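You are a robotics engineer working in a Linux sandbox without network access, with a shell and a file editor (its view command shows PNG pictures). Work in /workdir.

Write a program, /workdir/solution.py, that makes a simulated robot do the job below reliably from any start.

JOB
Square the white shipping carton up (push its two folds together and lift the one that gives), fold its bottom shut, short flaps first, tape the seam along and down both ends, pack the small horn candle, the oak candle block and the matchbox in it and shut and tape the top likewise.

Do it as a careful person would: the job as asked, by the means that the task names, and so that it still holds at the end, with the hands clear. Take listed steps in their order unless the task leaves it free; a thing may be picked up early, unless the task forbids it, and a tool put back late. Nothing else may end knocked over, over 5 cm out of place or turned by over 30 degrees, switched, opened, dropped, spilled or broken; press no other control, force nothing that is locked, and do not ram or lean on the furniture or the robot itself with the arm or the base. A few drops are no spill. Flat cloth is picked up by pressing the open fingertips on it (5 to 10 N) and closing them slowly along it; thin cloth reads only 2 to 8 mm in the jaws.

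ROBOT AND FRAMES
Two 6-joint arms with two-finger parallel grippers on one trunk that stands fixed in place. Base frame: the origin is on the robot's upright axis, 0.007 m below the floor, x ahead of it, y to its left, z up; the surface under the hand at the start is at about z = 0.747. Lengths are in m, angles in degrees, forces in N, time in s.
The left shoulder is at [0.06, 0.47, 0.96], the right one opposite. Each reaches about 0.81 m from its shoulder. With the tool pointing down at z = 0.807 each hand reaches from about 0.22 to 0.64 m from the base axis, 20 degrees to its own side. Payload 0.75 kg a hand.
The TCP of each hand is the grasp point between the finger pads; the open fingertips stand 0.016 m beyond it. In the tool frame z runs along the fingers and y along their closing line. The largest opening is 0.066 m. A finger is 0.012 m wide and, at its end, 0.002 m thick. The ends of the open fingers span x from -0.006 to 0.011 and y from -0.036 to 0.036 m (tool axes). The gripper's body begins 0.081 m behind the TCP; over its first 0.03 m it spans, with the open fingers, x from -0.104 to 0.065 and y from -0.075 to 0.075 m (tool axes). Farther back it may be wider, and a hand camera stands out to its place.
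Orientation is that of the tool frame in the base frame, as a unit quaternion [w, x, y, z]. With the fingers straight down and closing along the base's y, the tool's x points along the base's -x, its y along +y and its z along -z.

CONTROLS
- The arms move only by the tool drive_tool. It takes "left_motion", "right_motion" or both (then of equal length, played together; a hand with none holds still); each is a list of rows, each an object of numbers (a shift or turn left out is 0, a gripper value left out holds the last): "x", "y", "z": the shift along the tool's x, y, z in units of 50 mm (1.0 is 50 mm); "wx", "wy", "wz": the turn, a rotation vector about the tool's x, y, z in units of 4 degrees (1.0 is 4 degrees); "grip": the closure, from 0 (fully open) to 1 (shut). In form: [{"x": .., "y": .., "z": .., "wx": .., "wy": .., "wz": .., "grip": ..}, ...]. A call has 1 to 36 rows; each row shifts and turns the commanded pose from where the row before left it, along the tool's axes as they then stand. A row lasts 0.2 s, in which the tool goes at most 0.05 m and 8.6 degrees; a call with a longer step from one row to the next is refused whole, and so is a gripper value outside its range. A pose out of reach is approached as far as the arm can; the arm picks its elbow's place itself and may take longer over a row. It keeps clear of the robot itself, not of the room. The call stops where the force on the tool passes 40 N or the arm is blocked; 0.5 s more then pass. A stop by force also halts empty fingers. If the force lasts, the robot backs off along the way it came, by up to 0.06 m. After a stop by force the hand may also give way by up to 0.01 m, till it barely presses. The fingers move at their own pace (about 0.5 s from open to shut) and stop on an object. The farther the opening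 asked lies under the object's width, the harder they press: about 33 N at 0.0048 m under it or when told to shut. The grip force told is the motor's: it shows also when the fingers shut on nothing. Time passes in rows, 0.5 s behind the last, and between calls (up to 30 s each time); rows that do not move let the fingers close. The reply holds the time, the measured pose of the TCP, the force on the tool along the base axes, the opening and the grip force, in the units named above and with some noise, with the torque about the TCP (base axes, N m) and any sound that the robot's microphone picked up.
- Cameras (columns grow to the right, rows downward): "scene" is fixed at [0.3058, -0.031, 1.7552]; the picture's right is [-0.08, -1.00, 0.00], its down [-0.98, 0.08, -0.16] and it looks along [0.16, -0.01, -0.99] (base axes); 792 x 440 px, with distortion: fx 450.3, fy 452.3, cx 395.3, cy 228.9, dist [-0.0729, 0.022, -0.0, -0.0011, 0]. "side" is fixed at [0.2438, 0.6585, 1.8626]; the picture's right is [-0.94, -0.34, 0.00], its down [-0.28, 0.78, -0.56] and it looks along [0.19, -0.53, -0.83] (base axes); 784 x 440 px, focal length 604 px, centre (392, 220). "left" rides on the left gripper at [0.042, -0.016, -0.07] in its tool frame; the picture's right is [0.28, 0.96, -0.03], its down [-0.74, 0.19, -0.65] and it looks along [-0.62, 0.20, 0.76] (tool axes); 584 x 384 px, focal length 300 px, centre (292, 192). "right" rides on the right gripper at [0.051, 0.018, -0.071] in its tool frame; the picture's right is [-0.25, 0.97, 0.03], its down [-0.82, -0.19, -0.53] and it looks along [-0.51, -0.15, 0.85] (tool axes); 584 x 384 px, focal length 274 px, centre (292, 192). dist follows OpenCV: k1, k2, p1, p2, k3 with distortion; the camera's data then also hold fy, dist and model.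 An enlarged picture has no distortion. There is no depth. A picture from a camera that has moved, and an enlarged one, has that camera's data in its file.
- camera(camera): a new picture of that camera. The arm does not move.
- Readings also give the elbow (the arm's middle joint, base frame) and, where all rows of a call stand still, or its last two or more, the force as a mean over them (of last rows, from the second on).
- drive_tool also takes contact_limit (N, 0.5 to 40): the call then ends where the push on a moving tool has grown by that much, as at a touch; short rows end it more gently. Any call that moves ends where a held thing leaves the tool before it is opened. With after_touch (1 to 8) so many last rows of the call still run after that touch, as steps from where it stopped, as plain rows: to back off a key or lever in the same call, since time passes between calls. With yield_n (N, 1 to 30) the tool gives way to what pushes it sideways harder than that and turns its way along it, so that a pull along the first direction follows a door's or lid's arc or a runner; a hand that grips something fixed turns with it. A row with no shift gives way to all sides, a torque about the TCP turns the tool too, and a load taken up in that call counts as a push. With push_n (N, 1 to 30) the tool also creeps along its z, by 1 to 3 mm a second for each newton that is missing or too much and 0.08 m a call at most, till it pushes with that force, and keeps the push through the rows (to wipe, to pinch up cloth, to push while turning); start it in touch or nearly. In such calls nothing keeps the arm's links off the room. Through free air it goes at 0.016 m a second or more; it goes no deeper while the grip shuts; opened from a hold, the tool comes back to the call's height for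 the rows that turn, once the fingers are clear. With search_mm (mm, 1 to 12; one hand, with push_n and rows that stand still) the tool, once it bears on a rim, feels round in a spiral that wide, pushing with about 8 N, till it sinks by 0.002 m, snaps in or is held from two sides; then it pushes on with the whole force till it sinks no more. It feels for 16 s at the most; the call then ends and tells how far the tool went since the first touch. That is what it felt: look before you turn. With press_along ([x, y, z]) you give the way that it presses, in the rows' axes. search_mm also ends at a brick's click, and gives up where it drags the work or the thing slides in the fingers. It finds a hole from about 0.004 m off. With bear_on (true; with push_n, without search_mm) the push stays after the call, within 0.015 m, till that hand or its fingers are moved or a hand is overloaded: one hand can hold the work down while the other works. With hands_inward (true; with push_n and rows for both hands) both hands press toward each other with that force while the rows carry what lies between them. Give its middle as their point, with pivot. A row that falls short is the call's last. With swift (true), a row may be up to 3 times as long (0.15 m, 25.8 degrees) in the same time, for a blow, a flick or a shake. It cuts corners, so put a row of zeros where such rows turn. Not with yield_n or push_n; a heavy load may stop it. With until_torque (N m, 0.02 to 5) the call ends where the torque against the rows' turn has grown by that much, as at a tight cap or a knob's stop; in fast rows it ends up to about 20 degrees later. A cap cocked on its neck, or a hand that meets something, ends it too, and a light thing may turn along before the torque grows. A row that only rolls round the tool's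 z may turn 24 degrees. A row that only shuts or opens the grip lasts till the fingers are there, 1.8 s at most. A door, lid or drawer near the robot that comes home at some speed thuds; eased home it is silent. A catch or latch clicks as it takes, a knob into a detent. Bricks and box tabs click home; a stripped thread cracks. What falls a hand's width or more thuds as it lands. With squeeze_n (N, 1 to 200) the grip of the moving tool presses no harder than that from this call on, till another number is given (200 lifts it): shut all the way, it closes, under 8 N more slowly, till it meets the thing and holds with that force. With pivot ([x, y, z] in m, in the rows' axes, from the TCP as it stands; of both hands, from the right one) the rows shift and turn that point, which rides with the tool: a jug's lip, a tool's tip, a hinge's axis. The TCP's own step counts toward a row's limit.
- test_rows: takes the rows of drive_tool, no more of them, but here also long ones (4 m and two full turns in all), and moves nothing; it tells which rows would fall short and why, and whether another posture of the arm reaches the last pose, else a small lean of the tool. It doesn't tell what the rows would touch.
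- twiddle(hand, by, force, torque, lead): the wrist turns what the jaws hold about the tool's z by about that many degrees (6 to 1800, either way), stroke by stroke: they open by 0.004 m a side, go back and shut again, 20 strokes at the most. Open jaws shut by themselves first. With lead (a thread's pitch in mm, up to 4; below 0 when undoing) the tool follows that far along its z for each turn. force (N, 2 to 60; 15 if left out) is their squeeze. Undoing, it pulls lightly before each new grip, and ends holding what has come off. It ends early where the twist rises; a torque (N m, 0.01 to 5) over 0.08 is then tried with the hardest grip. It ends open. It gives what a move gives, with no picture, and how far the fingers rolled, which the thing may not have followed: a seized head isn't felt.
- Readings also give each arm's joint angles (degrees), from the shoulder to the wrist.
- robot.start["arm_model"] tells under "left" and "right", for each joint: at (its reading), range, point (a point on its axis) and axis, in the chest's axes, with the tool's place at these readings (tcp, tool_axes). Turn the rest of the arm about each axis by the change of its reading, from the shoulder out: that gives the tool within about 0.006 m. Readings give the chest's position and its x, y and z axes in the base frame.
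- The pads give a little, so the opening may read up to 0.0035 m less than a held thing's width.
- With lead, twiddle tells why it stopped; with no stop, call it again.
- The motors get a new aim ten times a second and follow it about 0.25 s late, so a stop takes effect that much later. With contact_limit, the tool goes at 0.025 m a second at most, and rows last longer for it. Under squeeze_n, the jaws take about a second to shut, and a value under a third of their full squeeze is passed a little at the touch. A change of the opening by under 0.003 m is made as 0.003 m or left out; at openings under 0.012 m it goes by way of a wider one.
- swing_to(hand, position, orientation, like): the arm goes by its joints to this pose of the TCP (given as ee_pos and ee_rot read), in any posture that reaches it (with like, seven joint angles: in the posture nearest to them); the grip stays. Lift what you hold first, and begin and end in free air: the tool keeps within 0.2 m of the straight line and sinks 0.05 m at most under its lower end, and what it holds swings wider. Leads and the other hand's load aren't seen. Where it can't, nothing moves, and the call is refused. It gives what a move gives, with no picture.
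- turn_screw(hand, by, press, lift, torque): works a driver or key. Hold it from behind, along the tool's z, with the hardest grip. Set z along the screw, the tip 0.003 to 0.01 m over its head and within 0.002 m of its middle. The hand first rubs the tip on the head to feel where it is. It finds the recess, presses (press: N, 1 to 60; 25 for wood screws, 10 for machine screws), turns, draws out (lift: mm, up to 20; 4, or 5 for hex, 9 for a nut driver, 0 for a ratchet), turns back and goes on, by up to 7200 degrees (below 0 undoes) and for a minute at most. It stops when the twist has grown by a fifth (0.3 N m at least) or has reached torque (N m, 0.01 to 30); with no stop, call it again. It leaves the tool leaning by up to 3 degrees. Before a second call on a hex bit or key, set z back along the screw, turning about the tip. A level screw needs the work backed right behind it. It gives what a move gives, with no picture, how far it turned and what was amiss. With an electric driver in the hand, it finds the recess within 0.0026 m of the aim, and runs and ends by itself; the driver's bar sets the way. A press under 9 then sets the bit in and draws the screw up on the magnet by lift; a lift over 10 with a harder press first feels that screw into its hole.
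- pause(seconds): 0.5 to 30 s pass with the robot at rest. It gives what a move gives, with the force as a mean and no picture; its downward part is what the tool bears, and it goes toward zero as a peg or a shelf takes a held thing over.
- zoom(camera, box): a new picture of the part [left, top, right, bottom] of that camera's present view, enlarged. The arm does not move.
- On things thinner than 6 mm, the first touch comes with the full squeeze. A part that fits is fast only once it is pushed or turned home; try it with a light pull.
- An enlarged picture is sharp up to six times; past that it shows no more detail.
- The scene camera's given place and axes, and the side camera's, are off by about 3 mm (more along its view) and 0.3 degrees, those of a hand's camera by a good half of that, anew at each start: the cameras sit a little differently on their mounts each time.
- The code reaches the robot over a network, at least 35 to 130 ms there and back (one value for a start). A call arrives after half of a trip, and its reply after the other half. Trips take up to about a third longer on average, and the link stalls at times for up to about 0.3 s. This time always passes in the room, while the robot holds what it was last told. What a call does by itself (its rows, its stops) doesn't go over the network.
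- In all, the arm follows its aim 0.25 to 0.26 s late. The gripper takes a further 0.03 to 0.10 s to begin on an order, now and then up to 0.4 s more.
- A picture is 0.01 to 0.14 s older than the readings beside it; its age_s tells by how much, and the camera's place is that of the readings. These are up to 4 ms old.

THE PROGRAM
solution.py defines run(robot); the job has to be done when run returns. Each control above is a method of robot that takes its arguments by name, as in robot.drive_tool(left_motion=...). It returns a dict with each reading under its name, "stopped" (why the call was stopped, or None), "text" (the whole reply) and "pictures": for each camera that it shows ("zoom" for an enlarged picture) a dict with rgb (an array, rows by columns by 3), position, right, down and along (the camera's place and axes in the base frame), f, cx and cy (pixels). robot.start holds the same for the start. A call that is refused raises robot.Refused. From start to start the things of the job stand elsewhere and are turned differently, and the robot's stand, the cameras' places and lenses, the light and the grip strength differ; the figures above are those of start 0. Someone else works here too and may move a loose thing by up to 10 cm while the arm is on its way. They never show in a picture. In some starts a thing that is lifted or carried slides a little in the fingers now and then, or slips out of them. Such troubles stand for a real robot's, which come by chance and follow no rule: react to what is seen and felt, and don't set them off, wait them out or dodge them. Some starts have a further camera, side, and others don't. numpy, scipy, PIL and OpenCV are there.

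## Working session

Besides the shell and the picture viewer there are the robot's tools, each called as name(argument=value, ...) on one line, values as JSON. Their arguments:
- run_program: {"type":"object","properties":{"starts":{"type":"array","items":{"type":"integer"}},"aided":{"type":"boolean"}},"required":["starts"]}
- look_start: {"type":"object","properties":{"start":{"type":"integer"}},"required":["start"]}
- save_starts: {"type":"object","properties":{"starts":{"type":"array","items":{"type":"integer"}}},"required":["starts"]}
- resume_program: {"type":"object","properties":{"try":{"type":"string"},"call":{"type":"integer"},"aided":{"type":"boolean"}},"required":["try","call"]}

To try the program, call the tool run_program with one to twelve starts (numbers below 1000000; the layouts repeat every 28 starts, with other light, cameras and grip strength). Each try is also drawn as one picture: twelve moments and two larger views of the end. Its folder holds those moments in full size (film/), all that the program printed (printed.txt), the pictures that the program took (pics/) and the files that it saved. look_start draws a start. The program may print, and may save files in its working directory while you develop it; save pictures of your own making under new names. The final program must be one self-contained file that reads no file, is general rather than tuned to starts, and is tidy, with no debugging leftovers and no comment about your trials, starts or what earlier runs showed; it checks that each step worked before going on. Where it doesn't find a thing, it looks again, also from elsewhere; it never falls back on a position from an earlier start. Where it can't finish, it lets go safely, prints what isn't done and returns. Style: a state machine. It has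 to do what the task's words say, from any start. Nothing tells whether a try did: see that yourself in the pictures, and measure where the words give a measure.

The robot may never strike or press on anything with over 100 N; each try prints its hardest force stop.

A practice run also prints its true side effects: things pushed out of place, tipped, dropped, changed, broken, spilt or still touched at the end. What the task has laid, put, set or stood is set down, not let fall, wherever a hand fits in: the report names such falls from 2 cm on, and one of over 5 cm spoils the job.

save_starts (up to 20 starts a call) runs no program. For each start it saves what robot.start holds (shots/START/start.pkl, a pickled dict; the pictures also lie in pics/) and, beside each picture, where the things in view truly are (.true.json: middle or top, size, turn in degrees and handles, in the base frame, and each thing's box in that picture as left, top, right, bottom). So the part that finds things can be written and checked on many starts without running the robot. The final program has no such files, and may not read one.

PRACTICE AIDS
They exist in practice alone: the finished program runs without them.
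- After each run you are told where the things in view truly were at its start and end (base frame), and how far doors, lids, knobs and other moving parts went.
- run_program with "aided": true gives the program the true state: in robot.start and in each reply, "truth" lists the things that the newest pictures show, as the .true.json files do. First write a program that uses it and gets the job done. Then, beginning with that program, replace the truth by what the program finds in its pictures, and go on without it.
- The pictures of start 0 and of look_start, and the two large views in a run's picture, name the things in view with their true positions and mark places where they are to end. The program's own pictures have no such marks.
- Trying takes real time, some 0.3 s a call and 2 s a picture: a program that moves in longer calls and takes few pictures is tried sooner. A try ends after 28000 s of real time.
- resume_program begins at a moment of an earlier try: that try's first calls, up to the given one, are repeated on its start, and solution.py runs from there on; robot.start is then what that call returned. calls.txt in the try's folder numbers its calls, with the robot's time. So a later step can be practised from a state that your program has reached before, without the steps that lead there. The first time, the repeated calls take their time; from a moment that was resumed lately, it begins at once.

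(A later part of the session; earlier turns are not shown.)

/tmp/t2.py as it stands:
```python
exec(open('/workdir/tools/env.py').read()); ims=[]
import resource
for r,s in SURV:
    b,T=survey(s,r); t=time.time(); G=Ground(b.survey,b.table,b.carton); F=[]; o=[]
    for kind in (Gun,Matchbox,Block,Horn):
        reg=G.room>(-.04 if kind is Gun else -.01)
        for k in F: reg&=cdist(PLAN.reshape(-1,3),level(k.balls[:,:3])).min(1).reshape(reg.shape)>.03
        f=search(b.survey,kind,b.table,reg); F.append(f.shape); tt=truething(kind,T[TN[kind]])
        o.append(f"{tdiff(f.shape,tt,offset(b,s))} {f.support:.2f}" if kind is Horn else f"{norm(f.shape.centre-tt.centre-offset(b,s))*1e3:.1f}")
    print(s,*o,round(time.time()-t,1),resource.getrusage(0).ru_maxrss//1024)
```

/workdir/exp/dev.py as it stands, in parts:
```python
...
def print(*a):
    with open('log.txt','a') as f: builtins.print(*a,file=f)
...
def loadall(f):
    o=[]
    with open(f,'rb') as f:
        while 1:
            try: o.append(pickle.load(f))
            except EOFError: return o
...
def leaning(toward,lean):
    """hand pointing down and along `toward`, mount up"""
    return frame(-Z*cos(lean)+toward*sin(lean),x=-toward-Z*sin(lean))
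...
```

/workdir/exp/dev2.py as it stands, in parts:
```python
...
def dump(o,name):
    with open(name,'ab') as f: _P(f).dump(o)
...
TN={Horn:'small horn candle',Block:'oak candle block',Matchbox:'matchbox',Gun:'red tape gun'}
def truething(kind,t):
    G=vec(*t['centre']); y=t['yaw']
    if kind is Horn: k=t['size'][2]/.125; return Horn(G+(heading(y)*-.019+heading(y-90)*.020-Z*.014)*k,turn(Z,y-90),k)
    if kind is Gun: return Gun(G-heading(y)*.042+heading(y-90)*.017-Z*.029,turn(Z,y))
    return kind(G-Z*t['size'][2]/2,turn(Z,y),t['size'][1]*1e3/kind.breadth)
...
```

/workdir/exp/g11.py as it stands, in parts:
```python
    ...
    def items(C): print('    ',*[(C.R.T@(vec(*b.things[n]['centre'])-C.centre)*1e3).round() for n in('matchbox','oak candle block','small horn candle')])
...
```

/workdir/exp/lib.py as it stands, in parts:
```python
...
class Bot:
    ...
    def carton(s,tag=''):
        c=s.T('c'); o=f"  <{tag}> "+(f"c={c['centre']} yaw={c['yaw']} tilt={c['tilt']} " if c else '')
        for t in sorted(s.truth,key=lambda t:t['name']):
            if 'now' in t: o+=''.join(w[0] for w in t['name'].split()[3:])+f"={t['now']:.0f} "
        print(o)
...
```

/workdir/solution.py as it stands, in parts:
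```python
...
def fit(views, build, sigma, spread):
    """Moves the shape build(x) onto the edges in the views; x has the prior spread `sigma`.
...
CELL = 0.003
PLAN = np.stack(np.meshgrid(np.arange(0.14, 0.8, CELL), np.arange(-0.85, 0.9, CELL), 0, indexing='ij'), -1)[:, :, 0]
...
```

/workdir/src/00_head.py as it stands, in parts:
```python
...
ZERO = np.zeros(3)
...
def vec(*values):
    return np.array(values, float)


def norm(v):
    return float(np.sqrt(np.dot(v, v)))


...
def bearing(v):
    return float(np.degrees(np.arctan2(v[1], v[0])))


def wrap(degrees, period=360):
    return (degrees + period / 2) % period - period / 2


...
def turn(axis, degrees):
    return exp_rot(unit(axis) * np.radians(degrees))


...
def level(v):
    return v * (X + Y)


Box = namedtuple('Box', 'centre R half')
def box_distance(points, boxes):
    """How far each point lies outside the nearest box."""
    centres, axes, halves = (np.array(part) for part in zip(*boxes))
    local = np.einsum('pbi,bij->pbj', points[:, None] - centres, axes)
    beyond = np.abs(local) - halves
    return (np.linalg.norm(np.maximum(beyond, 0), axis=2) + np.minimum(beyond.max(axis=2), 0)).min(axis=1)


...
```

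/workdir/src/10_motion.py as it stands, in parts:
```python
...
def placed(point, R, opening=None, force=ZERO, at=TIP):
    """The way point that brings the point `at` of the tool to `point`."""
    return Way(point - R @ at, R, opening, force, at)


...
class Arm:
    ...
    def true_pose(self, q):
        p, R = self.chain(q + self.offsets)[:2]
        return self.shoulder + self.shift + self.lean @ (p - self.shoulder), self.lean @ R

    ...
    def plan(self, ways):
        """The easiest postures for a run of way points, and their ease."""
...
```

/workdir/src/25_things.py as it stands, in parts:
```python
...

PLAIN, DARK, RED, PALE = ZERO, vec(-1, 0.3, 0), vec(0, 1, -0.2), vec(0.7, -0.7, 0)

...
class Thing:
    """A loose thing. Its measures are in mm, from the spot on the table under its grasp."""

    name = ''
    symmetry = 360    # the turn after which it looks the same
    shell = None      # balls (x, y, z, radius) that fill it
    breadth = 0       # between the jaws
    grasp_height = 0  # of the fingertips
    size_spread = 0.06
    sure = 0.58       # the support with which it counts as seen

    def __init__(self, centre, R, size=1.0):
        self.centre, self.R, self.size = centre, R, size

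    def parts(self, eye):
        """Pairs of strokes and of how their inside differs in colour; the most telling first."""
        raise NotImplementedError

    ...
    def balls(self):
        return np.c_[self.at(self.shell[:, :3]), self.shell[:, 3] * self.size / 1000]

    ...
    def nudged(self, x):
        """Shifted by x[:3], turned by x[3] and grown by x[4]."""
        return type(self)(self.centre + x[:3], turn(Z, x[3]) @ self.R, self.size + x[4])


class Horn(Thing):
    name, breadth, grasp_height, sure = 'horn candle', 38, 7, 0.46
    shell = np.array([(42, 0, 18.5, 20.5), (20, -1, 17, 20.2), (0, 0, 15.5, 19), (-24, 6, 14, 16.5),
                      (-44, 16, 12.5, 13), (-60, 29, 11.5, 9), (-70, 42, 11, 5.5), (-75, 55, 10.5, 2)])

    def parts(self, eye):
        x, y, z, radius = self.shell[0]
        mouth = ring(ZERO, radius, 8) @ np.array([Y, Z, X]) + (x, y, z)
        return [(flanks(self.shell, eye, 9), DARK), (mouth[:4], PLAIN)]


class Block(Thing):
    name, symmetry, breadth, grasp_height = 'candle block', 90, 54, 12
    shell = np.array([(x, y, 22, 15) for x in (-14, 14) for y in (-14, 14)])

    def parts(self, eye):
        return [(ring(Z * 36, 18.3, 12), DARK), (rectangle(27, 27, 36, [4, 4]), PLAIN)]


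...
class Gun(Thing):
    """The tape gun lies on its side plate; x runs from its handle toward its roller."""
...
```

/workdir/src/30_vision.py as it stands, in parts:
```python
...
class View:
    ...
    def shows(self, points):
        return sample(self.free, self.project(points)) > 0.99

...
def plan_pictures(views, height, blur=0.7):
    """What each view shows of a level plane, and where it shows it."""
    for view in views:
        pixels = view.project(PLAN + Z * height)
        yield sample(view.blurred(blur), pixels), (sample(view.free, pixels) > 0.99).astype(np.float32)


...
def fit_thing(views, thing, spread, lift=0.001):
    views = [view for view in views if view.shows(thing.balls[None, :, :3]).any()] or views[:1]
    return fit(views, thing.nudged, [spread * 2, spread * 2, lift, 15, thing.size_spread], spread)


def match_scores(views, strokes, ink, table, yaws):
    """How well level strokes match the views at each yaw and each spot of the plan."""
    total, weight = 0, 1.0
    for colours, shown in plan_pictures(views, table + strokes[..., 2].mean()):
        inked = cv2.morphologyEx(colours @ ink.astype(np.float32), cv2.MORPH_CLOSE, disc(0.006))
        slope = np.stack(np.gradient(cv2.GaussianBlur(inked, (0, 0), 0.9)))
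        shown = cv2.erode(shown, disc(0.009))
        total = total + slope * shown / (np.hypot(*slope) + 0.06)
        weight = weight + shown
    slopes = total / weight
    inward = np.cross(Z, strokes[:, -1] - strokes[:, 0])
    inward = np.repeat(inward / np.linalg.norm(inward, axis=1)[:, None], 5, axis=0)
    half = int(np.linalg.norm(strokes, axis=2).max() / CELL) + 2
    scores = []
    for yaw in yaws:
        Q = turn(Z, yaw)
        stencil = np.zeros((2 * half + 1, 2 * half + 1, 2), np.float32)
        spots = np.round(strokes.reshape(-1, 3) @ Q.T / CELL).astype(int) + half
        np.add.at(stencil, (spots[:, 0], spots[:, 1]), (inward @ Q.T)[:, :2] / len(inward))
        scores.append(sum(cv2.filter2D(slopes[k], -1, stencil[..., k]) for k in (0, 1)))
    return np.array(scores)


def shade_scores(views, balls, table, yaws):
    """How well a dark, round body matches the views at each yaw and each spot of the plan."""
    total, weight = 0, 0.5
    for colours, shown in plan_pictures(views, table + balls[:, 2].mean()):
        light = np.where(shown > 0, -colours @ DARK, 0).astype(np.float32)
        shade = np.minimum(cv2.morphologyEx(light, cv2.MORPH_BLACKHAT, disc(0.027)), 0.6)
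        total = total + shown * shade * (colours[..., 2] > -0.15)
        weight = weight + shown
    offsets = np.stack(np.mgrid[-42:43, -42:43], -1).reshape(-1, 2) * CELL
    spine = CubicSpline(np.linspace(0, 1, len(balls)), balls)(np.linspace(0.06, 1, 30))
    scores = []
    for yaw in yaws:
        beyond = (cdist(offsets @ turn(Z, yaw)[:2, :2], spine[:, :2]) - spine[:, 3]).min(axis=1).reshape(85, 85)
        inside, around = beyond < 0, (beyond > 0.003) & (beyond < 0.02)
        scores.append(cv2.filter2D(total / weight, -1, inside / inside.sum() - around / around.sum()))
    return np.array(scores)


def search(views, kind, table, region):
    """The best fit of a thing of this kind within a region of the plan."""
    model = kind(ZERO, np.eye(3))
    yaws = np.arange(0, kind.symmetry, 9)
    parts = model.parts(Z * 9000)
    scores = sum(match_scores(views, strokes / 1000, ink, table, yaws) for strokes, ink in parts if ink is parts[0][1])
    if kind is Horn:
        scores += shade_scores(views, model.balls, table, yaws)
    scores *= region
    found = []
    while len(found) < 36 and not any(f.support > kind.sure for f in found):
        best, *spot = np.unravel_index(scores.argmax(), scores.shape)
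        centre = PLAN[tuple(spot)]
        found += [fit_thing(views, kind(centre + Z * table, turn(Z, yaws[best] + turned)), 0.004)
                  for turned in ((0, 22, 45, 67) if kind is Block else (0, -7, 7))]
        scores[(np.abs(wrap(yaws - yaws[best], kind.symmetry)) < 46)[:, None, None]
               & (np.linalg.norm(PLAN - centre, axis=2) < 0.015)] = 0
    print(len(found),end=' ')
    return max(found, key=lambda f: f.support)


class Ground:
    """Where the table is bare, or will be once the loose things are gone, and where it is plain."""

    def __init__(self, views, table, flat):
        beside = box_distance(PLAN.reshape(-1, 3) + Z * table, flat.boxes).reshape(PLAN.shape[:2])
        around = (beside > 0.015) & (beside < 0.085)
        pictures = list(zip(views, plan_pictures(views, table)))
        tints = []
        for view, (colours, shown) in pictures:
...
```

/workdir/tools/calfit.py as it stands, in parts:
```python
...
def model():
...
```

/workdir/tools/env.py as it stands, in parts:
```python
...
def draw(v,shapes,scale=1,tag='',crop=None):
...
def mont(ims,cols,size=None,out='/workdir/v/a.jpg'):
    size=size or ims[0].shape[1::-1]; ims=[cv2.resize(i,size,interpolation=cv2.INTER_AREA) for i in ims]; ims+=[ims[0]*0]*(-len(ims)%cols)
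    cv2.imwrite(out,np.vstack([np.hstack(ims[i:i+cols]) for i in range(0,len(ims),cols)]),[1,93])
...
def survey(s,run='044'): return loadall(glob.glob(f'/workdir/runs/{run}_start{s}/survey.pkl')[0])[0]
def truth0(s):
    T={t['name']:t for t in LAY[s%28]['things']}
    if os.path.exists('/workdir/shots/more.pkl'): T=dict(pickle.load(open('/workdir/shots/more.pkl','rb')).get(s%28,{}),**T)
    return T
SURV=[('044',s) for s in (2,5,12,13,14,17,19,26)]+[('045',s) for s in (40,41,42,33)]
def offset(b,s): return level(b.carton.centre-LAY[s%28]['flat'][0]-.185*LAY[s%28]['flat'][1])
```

View /workdir/v/a.jpg

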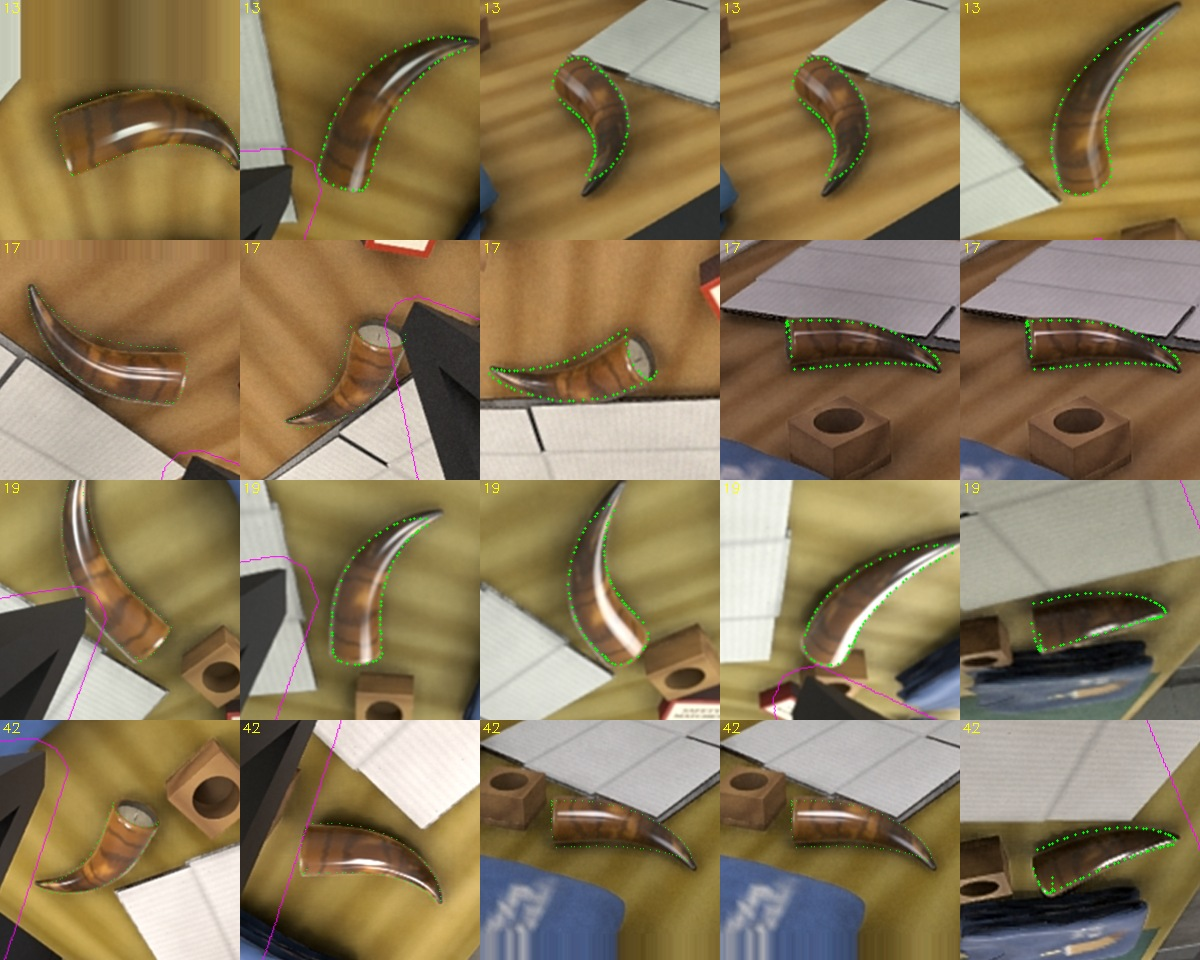

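```bash
cd /workdir && cat > /tmp/t4.py <<'E'
exec(open('/workdir/tools/env.py').read()); S0=Horn.shell.copy(); S0[-1]=(-79,62,10.5,1.5); S0[-2]=(-71,44,11,5.5); D=[]
for r,s in SURV:
    b,T=survey(s,r); H=truething(Horn,T[TN[Horn]]); H.centre+=offset(b,s); D.append(([v for v in b.survey if v.shows(H.balls[None,:,:3]).any()],H))
print([round(H.size,3) for _,H in D])
for it in range(3):
    Horn.shell=S0; R=[]; sup=[]
    for V,H in D:
        H=Horn(H.centre,H.R,H.size); f=fit(V,H.nudged,[.01,.01,.001,10,.01],.004); H=f.shape; sup.append(round(f.support,2))
        def build(x):
            h=Horn(H.centre,H.R,H.size); h.shell=S0+x.reshape(8,4); return h
        R.append(fit(V,build,np.full(32,1.5),.0025).shape.shell)
    S0=np.median(R,axis=0); print(np.array(sup))
print(S0.round(1).tolist())
E
python3 /tmp/t4.py
```

```text
[0.936, 0.984, 0.976, 1.064, 0.96, 0.984, 1.04, 1.032, 0.976, 1.064, 0.96, 0.984]
[0.52 0.57 0.55 0.49 0.54 0.45 0.44 0.5  0.56 0.57 0.51 0.48]
[0.66 0.69 0.69 0.6  0.67 0.54 0.56 0.59 0.7  0.66 0.62 0.6 ]
[0.71 0.72 0.75 0.66 0.75 0.61 0.63 0.63 0.74 0.71 0.68 0.64]
[[41.7, -0.6, 20.7, 20.1], [20.1, 0.2, 20.6, 18.5], [-0.4, 0.5, 18.5, 17.3], [-23.6, 5.5, 16.6, 14.8], [-44.3, 16.0, 13.2, 12.0], [-59.3, 28.8, 10.5, 9.2], [-71.7, 44.0, 6.7, 6.0], [-79.7, 61.4, 9.9, 0.4]]
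```

```bash
cd /workdir && python3 - <<'E'
p='src/25_things.py'; s=open(p).read()
a=s.index("    shell = np.array([(42, 0, 18.5"); b=s.index("\n\n    def parts",a)
s=s[:a]+'''    shell = np.array([(42, -0.5, 22, 20), (20, -0.5, 20.5, 18.7), (0, 0.5, 18.5, 17.2), (-23.5, 5.5, 16.2, 14.8),
                      (-44, 16, 13.2, 12), (-59.3, 28.8, 10.2, 9.2), (-71.5, 44, 6.8, 6), (-80, 61, 3.5, 2.5)])'''+s[b:]
s=s.replace("'horn candle', 38, 7, 0.46","'horn candle', 35, 7, 0.58")
open(p,'w').write(s)
p='src/30_vision.py'; s=open(p).read()
a=s.index("def shade_scores"); b=s.index("    offsets = np.stack(np.mgrid[-42")
s=s[:a]+'''def blot_scores(views, balls, table, region, yaws):
    """How well a round body explains what differs from the wood, at each yaw and each spot of the plan."""
    total, weight = 0.2, 0.5
    for colours, shown in plan_pictures(views, table + balls[:, 2].mean()):
        shown = (shown > 0) & region
        if shown.sum() > 1500:
            odd = np.linalg.norm(colours - np.median(colours[shown], axis=0), axis=2)
            total, weight = total + shown * np.minimum(odd / 0.8, 1), weight + shown
'''+s[b:]
s=s.replace("scores += shade_scores(views, model.balls, table, yaws)","scores = 0.3 * scores + blot_scores(views, model.balls, table, region, yaws)")
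open(p,'w').write(s)
E
sed -i 's/; S0\[-1\]=.*5.5);/;/; s/range(3)/range(2)/' /tmp/t4.py; python3 /tmp/t4.py & sed -i 's/reg=G.room>(-.04 if kind is Gun else -.01)/reg=(G.room>(-.04 if kind is Gun else -.005))\&(box_distance(PLAN.reshape(-1,3)+Z*b.table,[Box(b.carton.centre,b.carton.R,vec(.185,.1,.1265))])>.004).reshape(G.room.shape)/' /tmp/t2.py;  python3 /tmp/t2.py; wait
```

```text
[0.936, 0.984, 0.976, 1.064, 0.96, 0.984, 1.04, 1.032, 0.976, 1.064, 0.96, 0.984]
[0.75 0.71 0.76 0.67 0.75 0.65 0.68 0.62 0.76 0.72 0.7  0.65]
[0.76 0.72 0.76 0.69 0.78 0.65 0.68 0.64 0.76 0.75 0.71 0.68]
[[41.9, -0.4, 21.4, 19.8], [20.1, -0.1, 20.8, 18.6], [-0.1, 0.4, 19.1, 17.3], [-23.6, 5.4, 16.6, 14.8], [-43.9, 15.9, 13.5, 12.0], [-59.4, 28.9, 10.5, 9.1], [-70.9, 44.1, 6.5, 6.2], [-79.5, 61.2, 3.3, 2.4]]
3 3 4 3 2 1.6 2.0 2.0 [-0.1 -2.3  1.2] y-0.2 k0.999 0.75 6.2 362
3 3 4 18 5 0.9 2.2 2.1 [ 1.2 -3.1  0.5] y1.2 k0.994 0.71 8.2 442
3 3 4 9 12 2.4 2.5 1.0 [-1.2 -2.5  1.4] y0.1 k0.988 0.76 6.6 457
3 3 4 36 13 3.6 1.1 2.3 [ 23.  122.2   0.4] y23.9 k0.897 0.26 10.5 469
3 3 4 36 14 2.0 1.3 1.0 [291.6  66.2  -0.5] y118.0 k1.036 0.38 10.0 469
3 3 4 36 17 2.2 4.9 1.5 [305.7  97.2   1.6] y102.1 k0.975 0.36 10.2 479
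3 3 4 36 19 3.0 1.9 1.0 [251.4 155.3  -0.1] y127.9 k0.902 0.36 10.3 484
3 3 4 36 26 1.5 0.5 2.8 [189.4 163.6  -1.2] y-78.1 k0.947 0.28 9.7 484
3 3 4 3 40 1.7 2.3 1.3 [-1.7 -2.3  2.1] y0.6 k0.985 0.76 5.4 484
3 3 4 33 41 3.1 1.1 1.5 [-12.   -0.1   0.6] y-5.0 k0.908 0.64 9.5 484
3 3 4 36 42 4.0 3.3 1.8 [ 28.3 105.1   1.1] y-24.2 k0.937 0.26 9.9 484
3 3 4 36 33 2.9 4.1 3.1 [284.1  76.1   2.7] y-83.7 k1.042 0.31 9.1 485
```

```bash
cd /workdir && cat > /tmp/t4.py <<'E'
exec(open('/workdir/tools/env.py').read()); ims=[]; M=[]
for r,s in SURV:
    b,T=survey(s,r); H=truething(Horn,T[TN[Horn]]); H.centre+=offset(b,s); G=Ground(b.survey,b.table,b.carton)
    region=(G.room>-.005)&(box_distance(PLAN.reshape(-1,3)+Z*b.table,[Box(b.carton.centre,b.carton.R,vec(.185,.1,.1265))])>.004).reshape(G.room.shape)
    A=[]
    for colours, shown in plan_pictures(b.survey, b.table + .014):
        shown = (shown > 0) & region
        if shown.sum() > 1500: A.append(np.where(shown[...,None],colours - np.median(colours[shown], axis=0),np.nan).astype(np.float16))
    M.append((s,H.centre,bearing(H.R[:,0]),np.array(A),[truething(k,T[TN[k]]).balls for k in(Gun,Block,Matchbox)],G.room))
    if s in(13,14,17,19,26,33):
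        m=np.nan_to_num(np.nanmedian(np.array(A,np.float32),axis=0)); im=np.clip(128+m[...,[2,0,1]]*160,0,255).astype(np.uint8); ims.append(im[::-1,400:160:-1].copy())
pickle.dump(M,open('/tmp/M.pkl','wb')); mont(ims,3,(360,330))
E
python3 /tmp/t4.py 2>&1 | grep -v -i warn
```

```text
  m=np.nan_to_num(np.nanmedian(np.array(A,np.float32),axis=0)); im=np.clip(128+m[...,[2,0,1]]*160,0,255).astype(np.uint8); ims.append(im[::-1,400:160:-1].copy())
```

View /workdir/v/a.jpg

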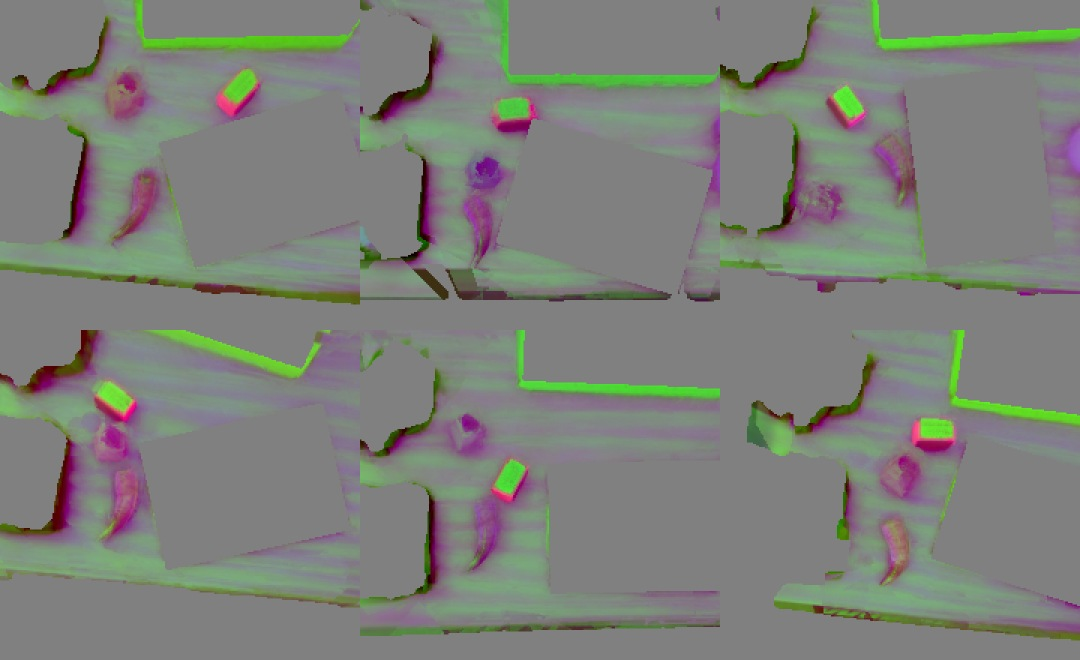

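```bash
cd /workdir && python3 - <<'E'
p='src/30_vision.py'; s=open(p).read()
a=s.index("def blot_scores"); b=s.index("    offsets = np.stack(np.mgrid[-42")
s=s[:a]+'''def blot_scores(views, balls, table, region, yaws):
    """How well a round body matches what is darker than the wood, at each yaw and each spot of the plan."""
    shades = [np.zeros(region.shape, np.float32)]
    for colours, shown in plan_pictures(views, table + balls[:, 2].mean()):
        if shown[region].sum() > 1000:
            dark = colours @ DARK.astype(np.float32)
            shades.append(np.where(shown > 0, dark - np.median(dark[region & (shown > 0)]), np.float32(9)))
    shades = np.sort(shades, axis=0)
    shade = np.take_along_axis(shades, np.sum(shades < 9, axis=0)[None] // 2, axis=0)[0].clip(0, 0.6)
'''+s[b:]
s=s.replace("scores.append(cv2.filter2D(total / weight, -1, inside / inside.sum() - around / around.sum()))","""scores.append(cv2.filter2D(shade * region, -1, inside / inside.sum())
                      - cv2.filter2D(shade, -1, 1.3 * around / around.sum()))""")
s=s.replace('''    parts = model.parts(Z * 9000)
    scores = sum(match_scores(views, strokes / 1000, ink, table, yaws) for strokes, ink in parts if ink is parts[0][1])
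    if kind is Horn:
        scores = 0.3 * scores + blot_scores(views, model.balls, table, region, yaws)
''','''    if kind is Horn:
        scores = blot_scores(views, model.balls, table, region, yaws)
    else:
        parts = model.parts(Z * 9000)
        scores = sum(match_scores(views, strokes / 1000, ink, table, yaws) for strokes, ink in parts if ink is parts[0][1])
''')
s=s.replace('''        found += [fit_thing(views, kind(centre + Z * table, turn(Z, yaws[best] + turned)), 0.004)
                  for turned in ((0, 22, 45, 67) if kind is Block else (0, -7, 7))]
''','''        found.append(refit(views, kind(centre + Z * table, turn(Z, yaws[best]))))
''').replace("len(found) < 36","len(found) < 8")
s=s.replace('''def match_scores(''','''def refit(views, thing):
    """The best of the fits from the thing's pose and from those that look much like it."""
    return max((fit_thing(views, thing.nudged([*thing.R[:, 0] * slide, turned, 0]), 0.004)
                for slide, turned in thing.look_alikes), key=lambda found: found.support)


def match_scores(''')
s=s.replace("    return np.array(scores)\n\n\ndef blot","    return np.array(scores, np.float32)\n\n\ndef blot")
open(p,'w').write(s)
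p='src/25_things.py'; s=open(p).read()
s=s.replace("    sure = 0.58 ","    look_alikes = (0, 0), (0, -7), (0, 7)   # shifts along x and turns that a fit may mistake\n    sure = 0.58 ")
s=s.replace("name, breadth, grasp_height, sure = 'horn candle', 35, 7, 0.58","name, breadth, grasp_height = 'horn candle', 35, 7\n    look_alikes = (0, 0), (0.014, 8), (-0.014, -8), (0.028, 16)")
s=s.replace("'candle block', 90, 54, 12","'candle block', 90, 54, 12\n    look_alikes = (0, 0), (0, 22), (0, 45), (0, -22)")
open(p,'w').write(s)
E
sed -i 's/else -.005/else .005/' /tmp/t2.py; python3 /tmp/t2.py
```

```text
1 1 1 1 2 1.6 2.0 2.0 [-0.1 -2.4  1.2] y-0.3 k0.999 0.75 5.3 323
1 1 1 1 5 0.9 2.2 2.1 [ 1.2 -3.1  0.4] y1.2 k0.994 0.71 5.1 454
1 1 1 1 12 2.4 2.5 1.0 [-1.2 -2.5  1.4] y0.2 k0.989 0.76 5.1 459
1 1 1 1 13 3.6 1.1 2.3 [ 2.  -3.4  0.8] y1.5 k0.971 0.66 5.1 479
1 1 1 1 14 2.0 1.3 1.0 [-0.7 -1.6  0.3] y1.3 k0.992 0.76 5.1 479
1 1 1 8 17 2.2 4.9 1.5 [288.6  93.    0.6] y103.5 k1.006 0.24 10.3 479
1 1 1 8 19 3.0 1.9 1.0 [ 31.4 116.   -1.2] y18.8 k0.957 0.25 8.7 479
1 1 1 8 26 1.5 0.5 2.8 [ -0.2 109.8  -2.2] y20.5 k0.969 0.19 8.4 479
1 1 1 2 40 1.7 2.3 1.3 [-1.6 -2.3  2.1] y0.6 k0.985 0.76 5.8 480
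1 1 1 2 41 3.1 1.1 1.5 [ 0.8 -2.5  0.2] y0.7 k0.993 0.70 5.8 480
1 1 1 8 42 4.0 3.3 1.8 [ 38.3 100.9   1.8] y-17.5 k0.989 0.25 8.7 480
1 1 1 8 33 2.9 4.1 3.1 [-330.9 -380.9    1.9] y-108.5 k1.060 0.26 7.9 482
```

```bash
cd /workdir && python3 - <<'E'
p='src/30_vision.py'; s=open(p).read()
a=s.index("        beyond = (cdist(offsets @"); b=s.index("def search")
s=s[:a]+'''        local = offsets @ turn(Z, yaw)[:2, :2]
        beyond = (cdist(local, spine[:, :2]) - spine[:, 3]).min(axis=1)
        along = np.interp(local[:, 0], spine[::-1, 0], spine[::-1, 1], np.nan, np.nan)
        around = (beyond > 0.003) & (beyond < 0.02)
        inside, *sides = (cv2.filter2D(shade, -1, part.reshape(85, 85) / part.sum()) for part in (
            beyond < 0, around & (local[:, 1] > along), around & (local[:, 1] < along), around))
        scores.append(1.5 * inside - np.maximum(*sides[:2]) - sides[2])
    return np.array(scores)


'''+s[b:]
s=s.replace(".clip(0, 0.6)",".clip(0, 0.5)")
s=s.replace('''        scores[(np.abs(wrap(yaws - yaws[best], kind.symmetry)) < 46)[:, None, None]
               & (np.linalg.norm(PLAN - centre, axis=2) < 0.015)] = 0''','''        scores[(np.abs(wrap(yaws - yaws[best], kind.symmetry)) < 91)[:, None, None]
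               & (np.linalg.norm(PLAN - centre, axis=2) < 0.025)] = 0''')
open(p,'w').write(s)
E
python3 /tmp/t2.py
```

```text
1 1 1 1 2 1.6 2.0 2.0 [-0.2 -2.4  1.2] y-0.3 k0.998 0.75 6.1 327
1 1 1 1 5 0.9 2.2 2.1 [ 1.2 -3.1  0.4] y1.2 k0.994 0.71 5.6 452
1 1 1 1 12 2.4 2.5 1.0 [-1.2 -2.5  1.4] y0.2 k0.989 0.76 5.6 463
1 1 1 8 13 3.6 1.1 2.3 [ 1.8 -3.3  0.8] y1.2 k0.974 0.66 9.6 475
1 1 1 4 14 2.0 1.3 1.0 [-0.7 -1.6  0.3] y1.3 k0.992 0.76 7.9 475
1 1 1 8 17 2.2 4.9 1.5 [287.6  30.4   0.2] y-61.7 k0.921 0.36 9.8 480
1 1 1 8 19 3.0 1.9 1.0 [-13.6  -4.7  -2.7] y2.4 k0.928 0.35 9.3 480
1 1 1 8 26 1.5 0.5 2.8 [-12.4  -0.8  -0.5] y-4.3 k0.914 0.57 9.3 480
1 1 1 1 40 1.7 2.3 1.3 [-1.6 -2.4  2. ] y0.6 k0.985 0.76 5.6 480
1 1 1 2 41 3.1 1.1 1.5 [-2.  -1.8  0.5] y-0.2 k0.971 0.68 6.1 481
1 1 1 8 42 4.0 3.3 1.8 [ 33.8 102.8   1.7] y-20.3 k0.965 0.26 9.6 483
1 1 1 8 33 2.9 4.1 3.1 [ 149.7 -106.2    2.5] y116.4 k0.944 0.31 9.5 483
```

```bash
cd /workdir && cat > /tmp/t4.py <<'E'
exec(open('/workdir/tools/env.py').read()); ims=[]; M=[]
for r,s in SURV:
    b,T=survey(s,r); H=truething(Horn,T[TN[Horn]]); H.centre+=offset(b,s); G=Ground(b.survey,b.table,b.carton)
    region=(G.room>.005)&(box_distance(PLAN.reshape(-1,3)+Z*b.table,[Box(b.carton.centre,b.carton.R,vec(.185,.1,.1265))])>.004).reshape(G.room.shape)
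    for k in(Gun,Block,Matchbox): region&=cdist(PLAN.reshape(-1,3),level(truething(k,T[TN[k]]).balls[:,:3])).min(1).reshape(region.shape)>.03
    A=[]
    for colours, shown in plan_pictures(b.survey, b.table + .014):
        if shown[region].sum() > 1000: A.append(np.where(shown[...,None]>0,colours - np.median(colours[region&(shown>0)], axis=0),np.nan).astype(np.float32))
    m=np.nan_to_num(np.nanmedian(A,axis=0)); M.append((s,H.centre,bearing(H.R[:,0]),m,region))
    if s in(13,17,42,33):
        g=np.clip(60+m@DARK*300,0,255).astype(np.uint8); im=np.dstack([g,g,g*region]); sc=blot_scores(b.survey,Horn(ZERO,np.eye(3)).balls,b.table,region,range(0,360,9)).max(0)*region
        ims+=[im[::-1,400:160:-1].copy(),cv2.applyColorMap(np.clip(sc*600,0,255).astype(np.uint8),2)[::-1,400:160:-1].copy()]
pickle.dump(M,open('/tmp/M.pkl','wb')); mont(ims,4,(300,275))
E
python3 /tmp/t4.py 2>&1 | grep -v -i warn
```

```text
  m=np.nan_to_num(np.nanmedian(A,axis=0)); M.append((s,H.centre,bearing(H.R[:,0]),m,region))
```

View /workdir/v/a.jpg

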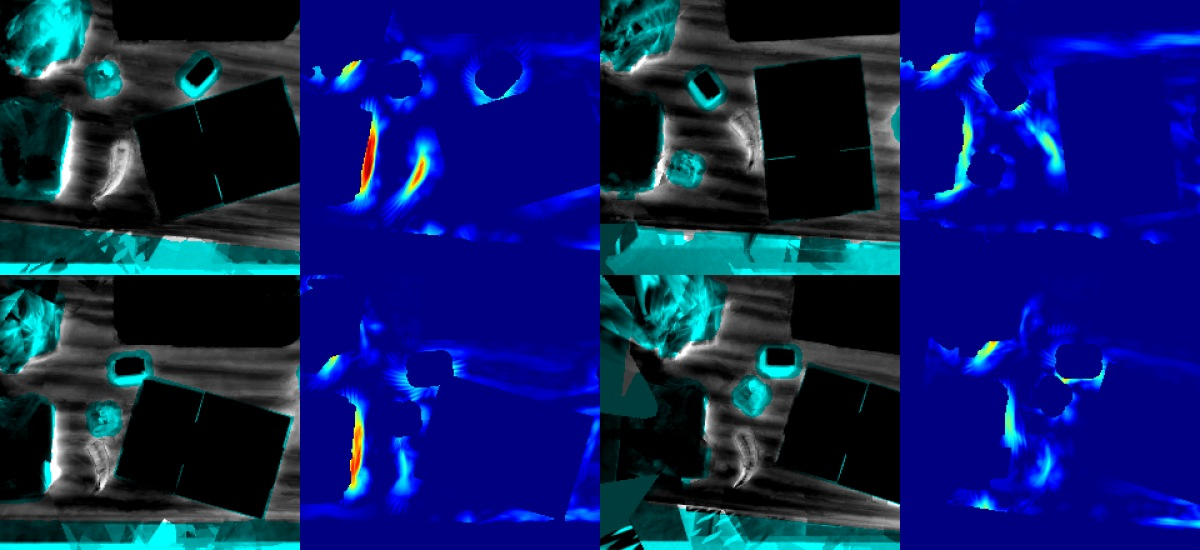

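```bash
cd /workdir && cat > /tmp/t5.py <<'E'
exec(open('/workdir/tools/env.py').read()); M=pickle.load(open('/tmp/M.pkl','rb'))
balls=Horn(ZERO,np.eye(3)).balls; offsets = np.stack(np.mgrid[-42:43, -42:43], -1).reshape(-1, 2) * CELL
spine = CubicSpline(np.linspace(0, 1, len(balls)), balls)(np.linspace(0.1, 1, 30)); K=[]; yaws=np.arange(0,360,12)
for yaw in yaws:
    beyond = (cdist(offsets @ turn(Z, yaw)[:2, :2], spine[:, :2]) - spine[:, 3]).min(axis=1).reshape(85,85); i,a=beyond<0,(beyond>.003)&(beyond<.02); K.append((i/i.sum()-a/a.sum()).astype(np.float32))
for name,F in dict(rg=lambda m:m[...,1],a=lambda m:m[...,1]-.3*m[...,0],b=lambda m:m[...,1]-.6*m[...,2],c=lambda m:m[...,1]-.6*m[...,2]-.3*m[...,0],d=lambda m:m[...,1]-.6*m[...,2]-.6*m[...,0],e=lambda m:m[...,1]-1*m[...,2]-.6*m[...,0]).items():
    o=[]
    for s,c,y,m,region in M:
        f=(np.clip(F(m),0,.4)*region).astype(np.float32)[:,100:420]; S=np.array([cv2.filter2D(f,-1,k) for k in K])*region[:,100:420]; d=np.linalg.norm(PLAN-level(c),axis=2)[:,100:420]
        k,*sp=np.unravel_index((S*(d<.07)).argmax(),S.shape); o.append('%.1f/%2d/%3d'%((S*(d<.02)).max()/(S*(d>.07)).max(),d[tuple(sp)]*1e3,abs(wrap(yaws[k]-y))))
    print(name,*o)
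E
python3 /tmp/t5.py
```

```text
rg 0.4/ 4/  5 2.1/ 9/  4 1.1/ 6/  6 0.9/ 4/  5 0.2/17/ 10 0.4/ 1/  6 1.2/11/ 10 0.2/ 9/  2 1.3/ 6/  6 1.2/ 9/  5 0.8/ 3/  2 1.3/ 6/  4
a 1.0/ 4/  5 1.9/ 9/  4 1.4/ 8/  6 1.3/19/ 17 0.6/ 5/  2 0.8/ 8/  6 1.2/ 7/ 10 0.7/13/ 14 1.7/ 6/  6 1.2/ 9/  5 1.0/ 3/  2 1.1/ 9/  4
b 0.5/ 6/  5 2.3/10/  4 2.0/ 6/  6 2.0/ 8/  5 0.2/11/  2 0.8/15/  6 1.4/ 7/  2 0.2/28/170 2.3/ 9/  6 2.3/11/  5 1.2/ 6/  2 2.1/ 9/  8
c 1.2/ 4/  5 1.9/10/  4 1.3/ 8/  6 1.3/ 8/  5 0.6/ 9/  2 0.8/35/ 30 1.0/ 9/ 10 0.7/12/  2 2.0/ 6/  6 1.4/11/  5 1.4/ 7/  2 1.3/ 9/  8
d 1.3/ 4/  5 1.5/10/  4 1.3/ 8/  6 1.2/12/  5 0.9/ 7/  2 0.8/41/162 0.9/ 7/ 10 0.8/12/  2 1.4/ 6/  6 1.1/11/  5 1.2/ 7/  2 1.0/ 6/  8
e 1.2/ 6/  5 1.4/10/  4 1.2/ 8/  6 1.2/12/  5 0.9/ 9/  2 0.8/53/150 0.9/13/  2 0.8/12/  2 1.3/ 6/  6 1.1/13/  5 1.1/ 7/  2 1.1/ 9/  8
```

```bash
cd /workdir && python3 - <<'E'
p='src/30_vision.py'; s=open(p).read()
a=s.index("def blot_scores"); b=s.index("class Ground")
s=s[:a]+'''def blot_scores(views, balls, table, region, yaws):
    """How well a round body matches what is darker and redder than the wood, at each yaw and spot of the plan."""
    shades = [np.zeros(region.shape, np.float32)]
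    for colours, shown in plan_pictures(views, table + balls[:, 2].mean()):
        if shown[region].sum() > 1000:
            brown = colours @ BROWN.astype(np.float32)
            shades.append(np.where(shown > 0, brown - np.median(brown[region & (shown > 0)]), np.float32(9)))
    shades = np.sort(shades, axis=0)
    shade = np.take_along_axis(shades, np.sum(shades < 9, axis=0)[None] // 2, axis=0)[0].clip(0, 0.4) * region
    offsets = np.stack(np.mgrid[-42:43, -42:43], -1).reshape(-1, 2) * CELL
    spine = CubicSpline(np.linspace(0, 1, len(balls)), balls)(np.linspace(0.1, 1, 30))
    scores = []
    for yaw in yaws:
        beyond = (cdist(offsets @ turn(Z, yaw)[:2, :2], spine[:, :2]) - spine[:, 3]).min(axis=1).reshape(85, 85)
        inside, around = beyond < 0, (beyond > 0.003) & (beyond < 0.02)
        scores.append(cv2.filter2D(shade, -1, inside / inside.sum() - around / around.sum()))
    return np.array(scores)


def search(views, kind, table, region):
    """The best fit of a thing of this kind within a region of the plan."""
    model = kind(ZERO, np.eye(3))
    yaws = np.arange(0, kind.symmetry, 9)
    if kind is Horn:
        scores = blot_scores(views, model.balls, table, region, yaws)
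    else:
        parts = model.parts(Z * 9000)
        scores = sum(match_scores(views, strokes / 1000, ink, table, yaws) for strokes, ink in parts if ink is parts[0][1])
    scores *= region
    found = []
    while len(found) < 60 and not any(f.support > kind.sure for f in found):
        best, *spot = np.unravel_index(scores.argmax(), scores.shape)
        centre = PLAN[tuple(spot)]
        rough = fit_thing(views, kind(centre + Z * table, turn(Z, yaws[best])), 0.006)
        found.append(refit(views, rough.shape) if rough.support > 0.3 else rough)
        distance = np.linalg.norm(PLAN - centre, axis=2)
        scores[:, distance < 0.04] *= 0.9
        scores[(np.abs(wrap(yaws - yaws[best], kind.symmetry)) < 46)[:, None, None] & (distance < 0.015)] = 0
    print(len(found),end=' ')
    return max(found, key=lambda f: f.support)


'''+s[b:]
open(p,'w').write(s)
p='src/25_things.py'; s=open(p).read()
s=s.replace("PLAIN, DARK, RED, PALE = ZERO, vec(-1, 0.3, 0), vec(0, 1, -0.2), vec(0.7, -0.7, 0)","PLAIN, DARK, RED, PALE, BROWN = ZERO, vec(-1, 0.3, 0), vec(0, 1, -0.2), vec(0.7, -0.7, 0), vec(-0.5, 1, -0.4)")
open(p,'w').write(s)
E
python3 /tmp/t2.py
```

```text
1 1 1 1 2 1.7 2.0 2.0 [-0.2 -2.4  1.2] y-0.3 k0.998 0.75 6.5 323
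1 1 1 1 5 1.0 2.2 2.1 [ 1.2 -3.   0.6] y1.2 k0.993 0.71 6.2 446
1 1 1 1 12 2.5 2.6 1.1 [-1.2 -2.5  1.4] y0.2 k0.988 0.76 6.1 452
1 1 1 1 13 3.6 1.1 2.3 [ 1.3 -3.2  1. ] y0.8 k0.977 0.67 5.9 457
1 1 1 4 14 1.9 1.4 1.0 [-0.7 -1.6  0.3] y1.3 k0.992 0.76 6.8 464
1 1 1 1 17 2.2 5.0 1.5 [-2.6 -2.   1.4] y1.1 k0.967 0.61 6.1 464
1 1 1 2 19 3.2 2.0 1.0 [ 0.2 -3.2 -0.2] y2.2 k0.980 0.68 6.0 464
1 1 1 38 26 1.5 0.5 3.0 [-0.9 -2.5 -0.5] y0.5 k0.999 0.63 13.4 464
1 1 1 1 40 1.7 2.3 1.3 [-1.7 -2.3  2.2] y0.6 k0.984 0.76 5.8 464
1 1 1 1 41 3.3 1.1 1.6 [ 1.  -2.4  0.3] y1.0 k0.990 0.72 5.9 482
1 1 1 1 42 4.3 3.4 1.8 [-0.6 -2.2  2.4] y1.5 k0.986 0.70 5.9 482
1 1 1 6 33 3.3 4.2 3.1 [ 0.6 -2.2  3.5] y1.7 k0.983 0.66 6.8 482
```

```bash
cd /workdir
sed -n 64,66p exp/dev.py; sed -i '/print(len(found)/d' src/30_vision.py; cat > /tmp/t4.py <<'E'
exec(open('/workdir/tools/env.py').read()); ims=[]
for s in (5,17,19,26):
    n,V,t=loadall(f'runs/044_start{s}/close.pkl')[-1]; A=V[0].carrier; p,R=A.true_pose(V[0].q)
    w0=placed(vec(0,0,.024),leaning(X,0)); g=Gun(p+R@w0.R.T@-w0.p,R@w0.R.T)
    ims.append(draw(V[1],[g]))
mont(ims,2,(500,330))
E
python3 /tmp/t4.py
```

```text
    def cframe(s):
        """hinge A mid point (table level), u, a ; carton lying on its front wall"""
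        c=s.things['c']; u=heading(c['yaw']); return vec(*c['centre'])-Z*.002-u*.11,u,cross(Z,u)
```

View /workdir/v/a.jpg

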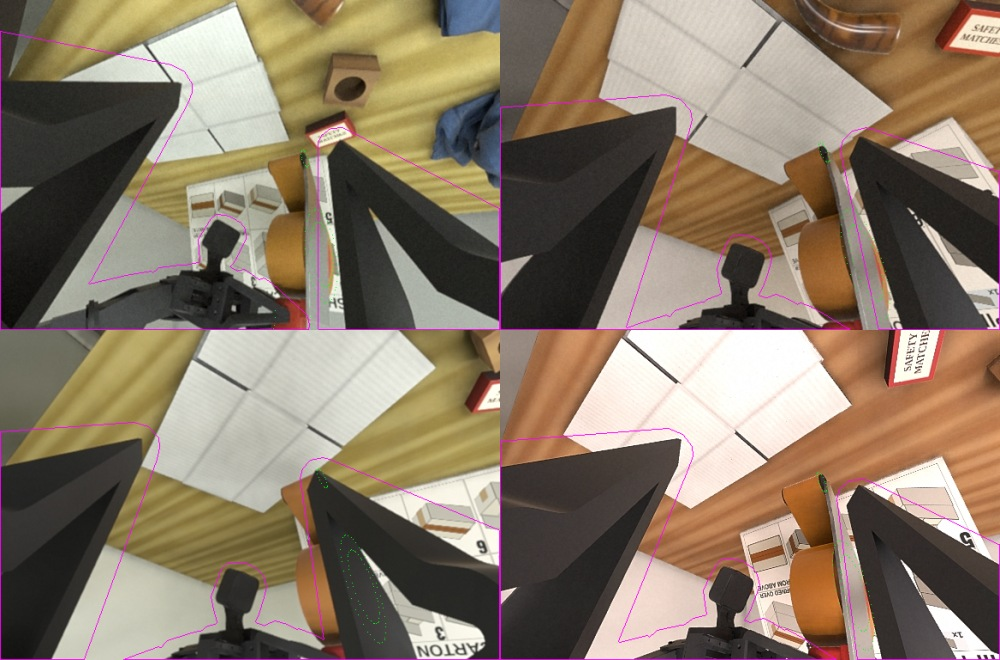

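```bash
cd /workdir && grep -B1 -A1 -i 'snap' runs/03[0-6]*/log.txt | cut -c1-230; grep -h -i 'rip' runs/035*/log.txt | head -2 | cut -c1-200; cat > /tmp/t4.py <<'E'
exec(open('/workdir/tools/env.py').read())
print([(s,t['centre'][:2],t['yaw']) for s in range(28) for t in [truth0(s).get('carton leaflet')] if t], truth0(2)['carton leaflet'])
print({t.get('tilt') for s in range(28) for n,t in truth0(s).items() if n in TN.values()})
print(loadall('runs/045_start12/rec.pkl')[-3][2].keys())
E
python3 /tmp/t4.py
```

```text
runs/032_start72/log.txt-both off 472.8 aim [10.  0. 52.] read [ 8.  3. 54.] true [ 6.  3. 55.] [-187.  -36.   11.] [ 4.  3. -9.] 0.0217 [90.3, 90.3] [0.409, -0.125, 0.874]
runs/032_start72/log.txt:  ! 487.4 heard: snap, rip
runs/032_start72/log.txt-end 487.4 aim [-110.    0.   12.] read [-121.    3.    1.] true [-121.    4.    3.] [-187.  -32.   12.] [-0.  0.  3.] 0.0217 [90.3, 90.3] [0.409, -0.125, 0.874]
--
runs/032_start72/log.txt--40 494.2 aim [-149.    0.  -70.] read [-149.    1.  -65.] true [-151.    1.  -67.] [-187.  -37.   11.] [ -2.   0. -11.] 0.0217 [90.3, 90.3] [0.409, -0.125, 0.874]
runs/032_start72/log.txt:  ! 495.5 heard: snap
runs/032_start72/log.txt-away 495.5 aim [-174.    0.  -90.] read [-176.   -3.  -96.] true [-179.   -5.  -98.] [-187.  -37.   10.] [1. 1. 3.] 0.0217 [90.3, 90.3] [0.409, -0.125, 0.874]
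--
runs/034_start72/log.txt-half 461.4 read [ 53. -25.  -8.] true [124. -22. -10.] [-190.   37.   16.] [22.  4. -7.] T -1.40 0.0278
runs/034_start72/log.txt:  ! 463.0 heard: snap
runs/034_start72/log.txt-end 474.7 read [-79. -15.   6.] true [ -5. -10.   7.] [-197.   38.   18.] [11.  3.  1.] T -1.37 0.0275
--
runs/034_start72/log.txt-off 486.4 read [-151.    9.  -47.] true [-91.   3.  11.] [-192.   49.    8.] [ 3.  1. 10.] T -2.09 0.0295
runs/034_start72/log.txt:  ! 491.7 heard: snap
runs/034_start72/log.txt-[near] t=498.3 L e=[3 0 2] r=0.7 F=[ 4 -9 -2] w=66 R e=[ 3 -1  0] r=0.3 F=[10  3 -3] w=22 | c=[0.288, -0.145, 0.874] 2 90 bbf=90 btf=1 fbf=90 lbf=90 lw=88 rbf=90 
--
runs/035_start72/log.txt-off 495.2 read [-186.   -3.  -63.] true [-201.   -6.  -65.] [-184.  -52.    8.] [-6. -7. -2.] T -0.02 0.0225
runs/035_start72/log.txt:  ! 499.7 heard: snap
runs/035_start72/log.txt-[near] t=506.3 L e=[ 4 -1  3] r=0.8 F=[ 2 -8 -2] w=66 R e=[ 2 -2  1] r=0.4 F=[10  3 -3] w=22 | c=[0.41, -0.129, 0.874] 1 90 bbf=88 fbf=88 ftf=2 lbf=90 ltf=-1 lw=87 rbf=90 
  ! 456.9 heard: rip
  ! 458.1 heard: ripTraceback (most recent call last):
  File "/tmp/t4.py", line 2, in <module>
    print([(s,t['centre'][:2],t['yaw']) for s in range(28) for t in [truth0(s).get('carton leaflet')] if t], truth0(2)['carton leaflet'])
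                                                                                                             ~~~~~~~~~^^^^^^^^^^^^^^^^^^
KeyError: 'carton leaflet'
```

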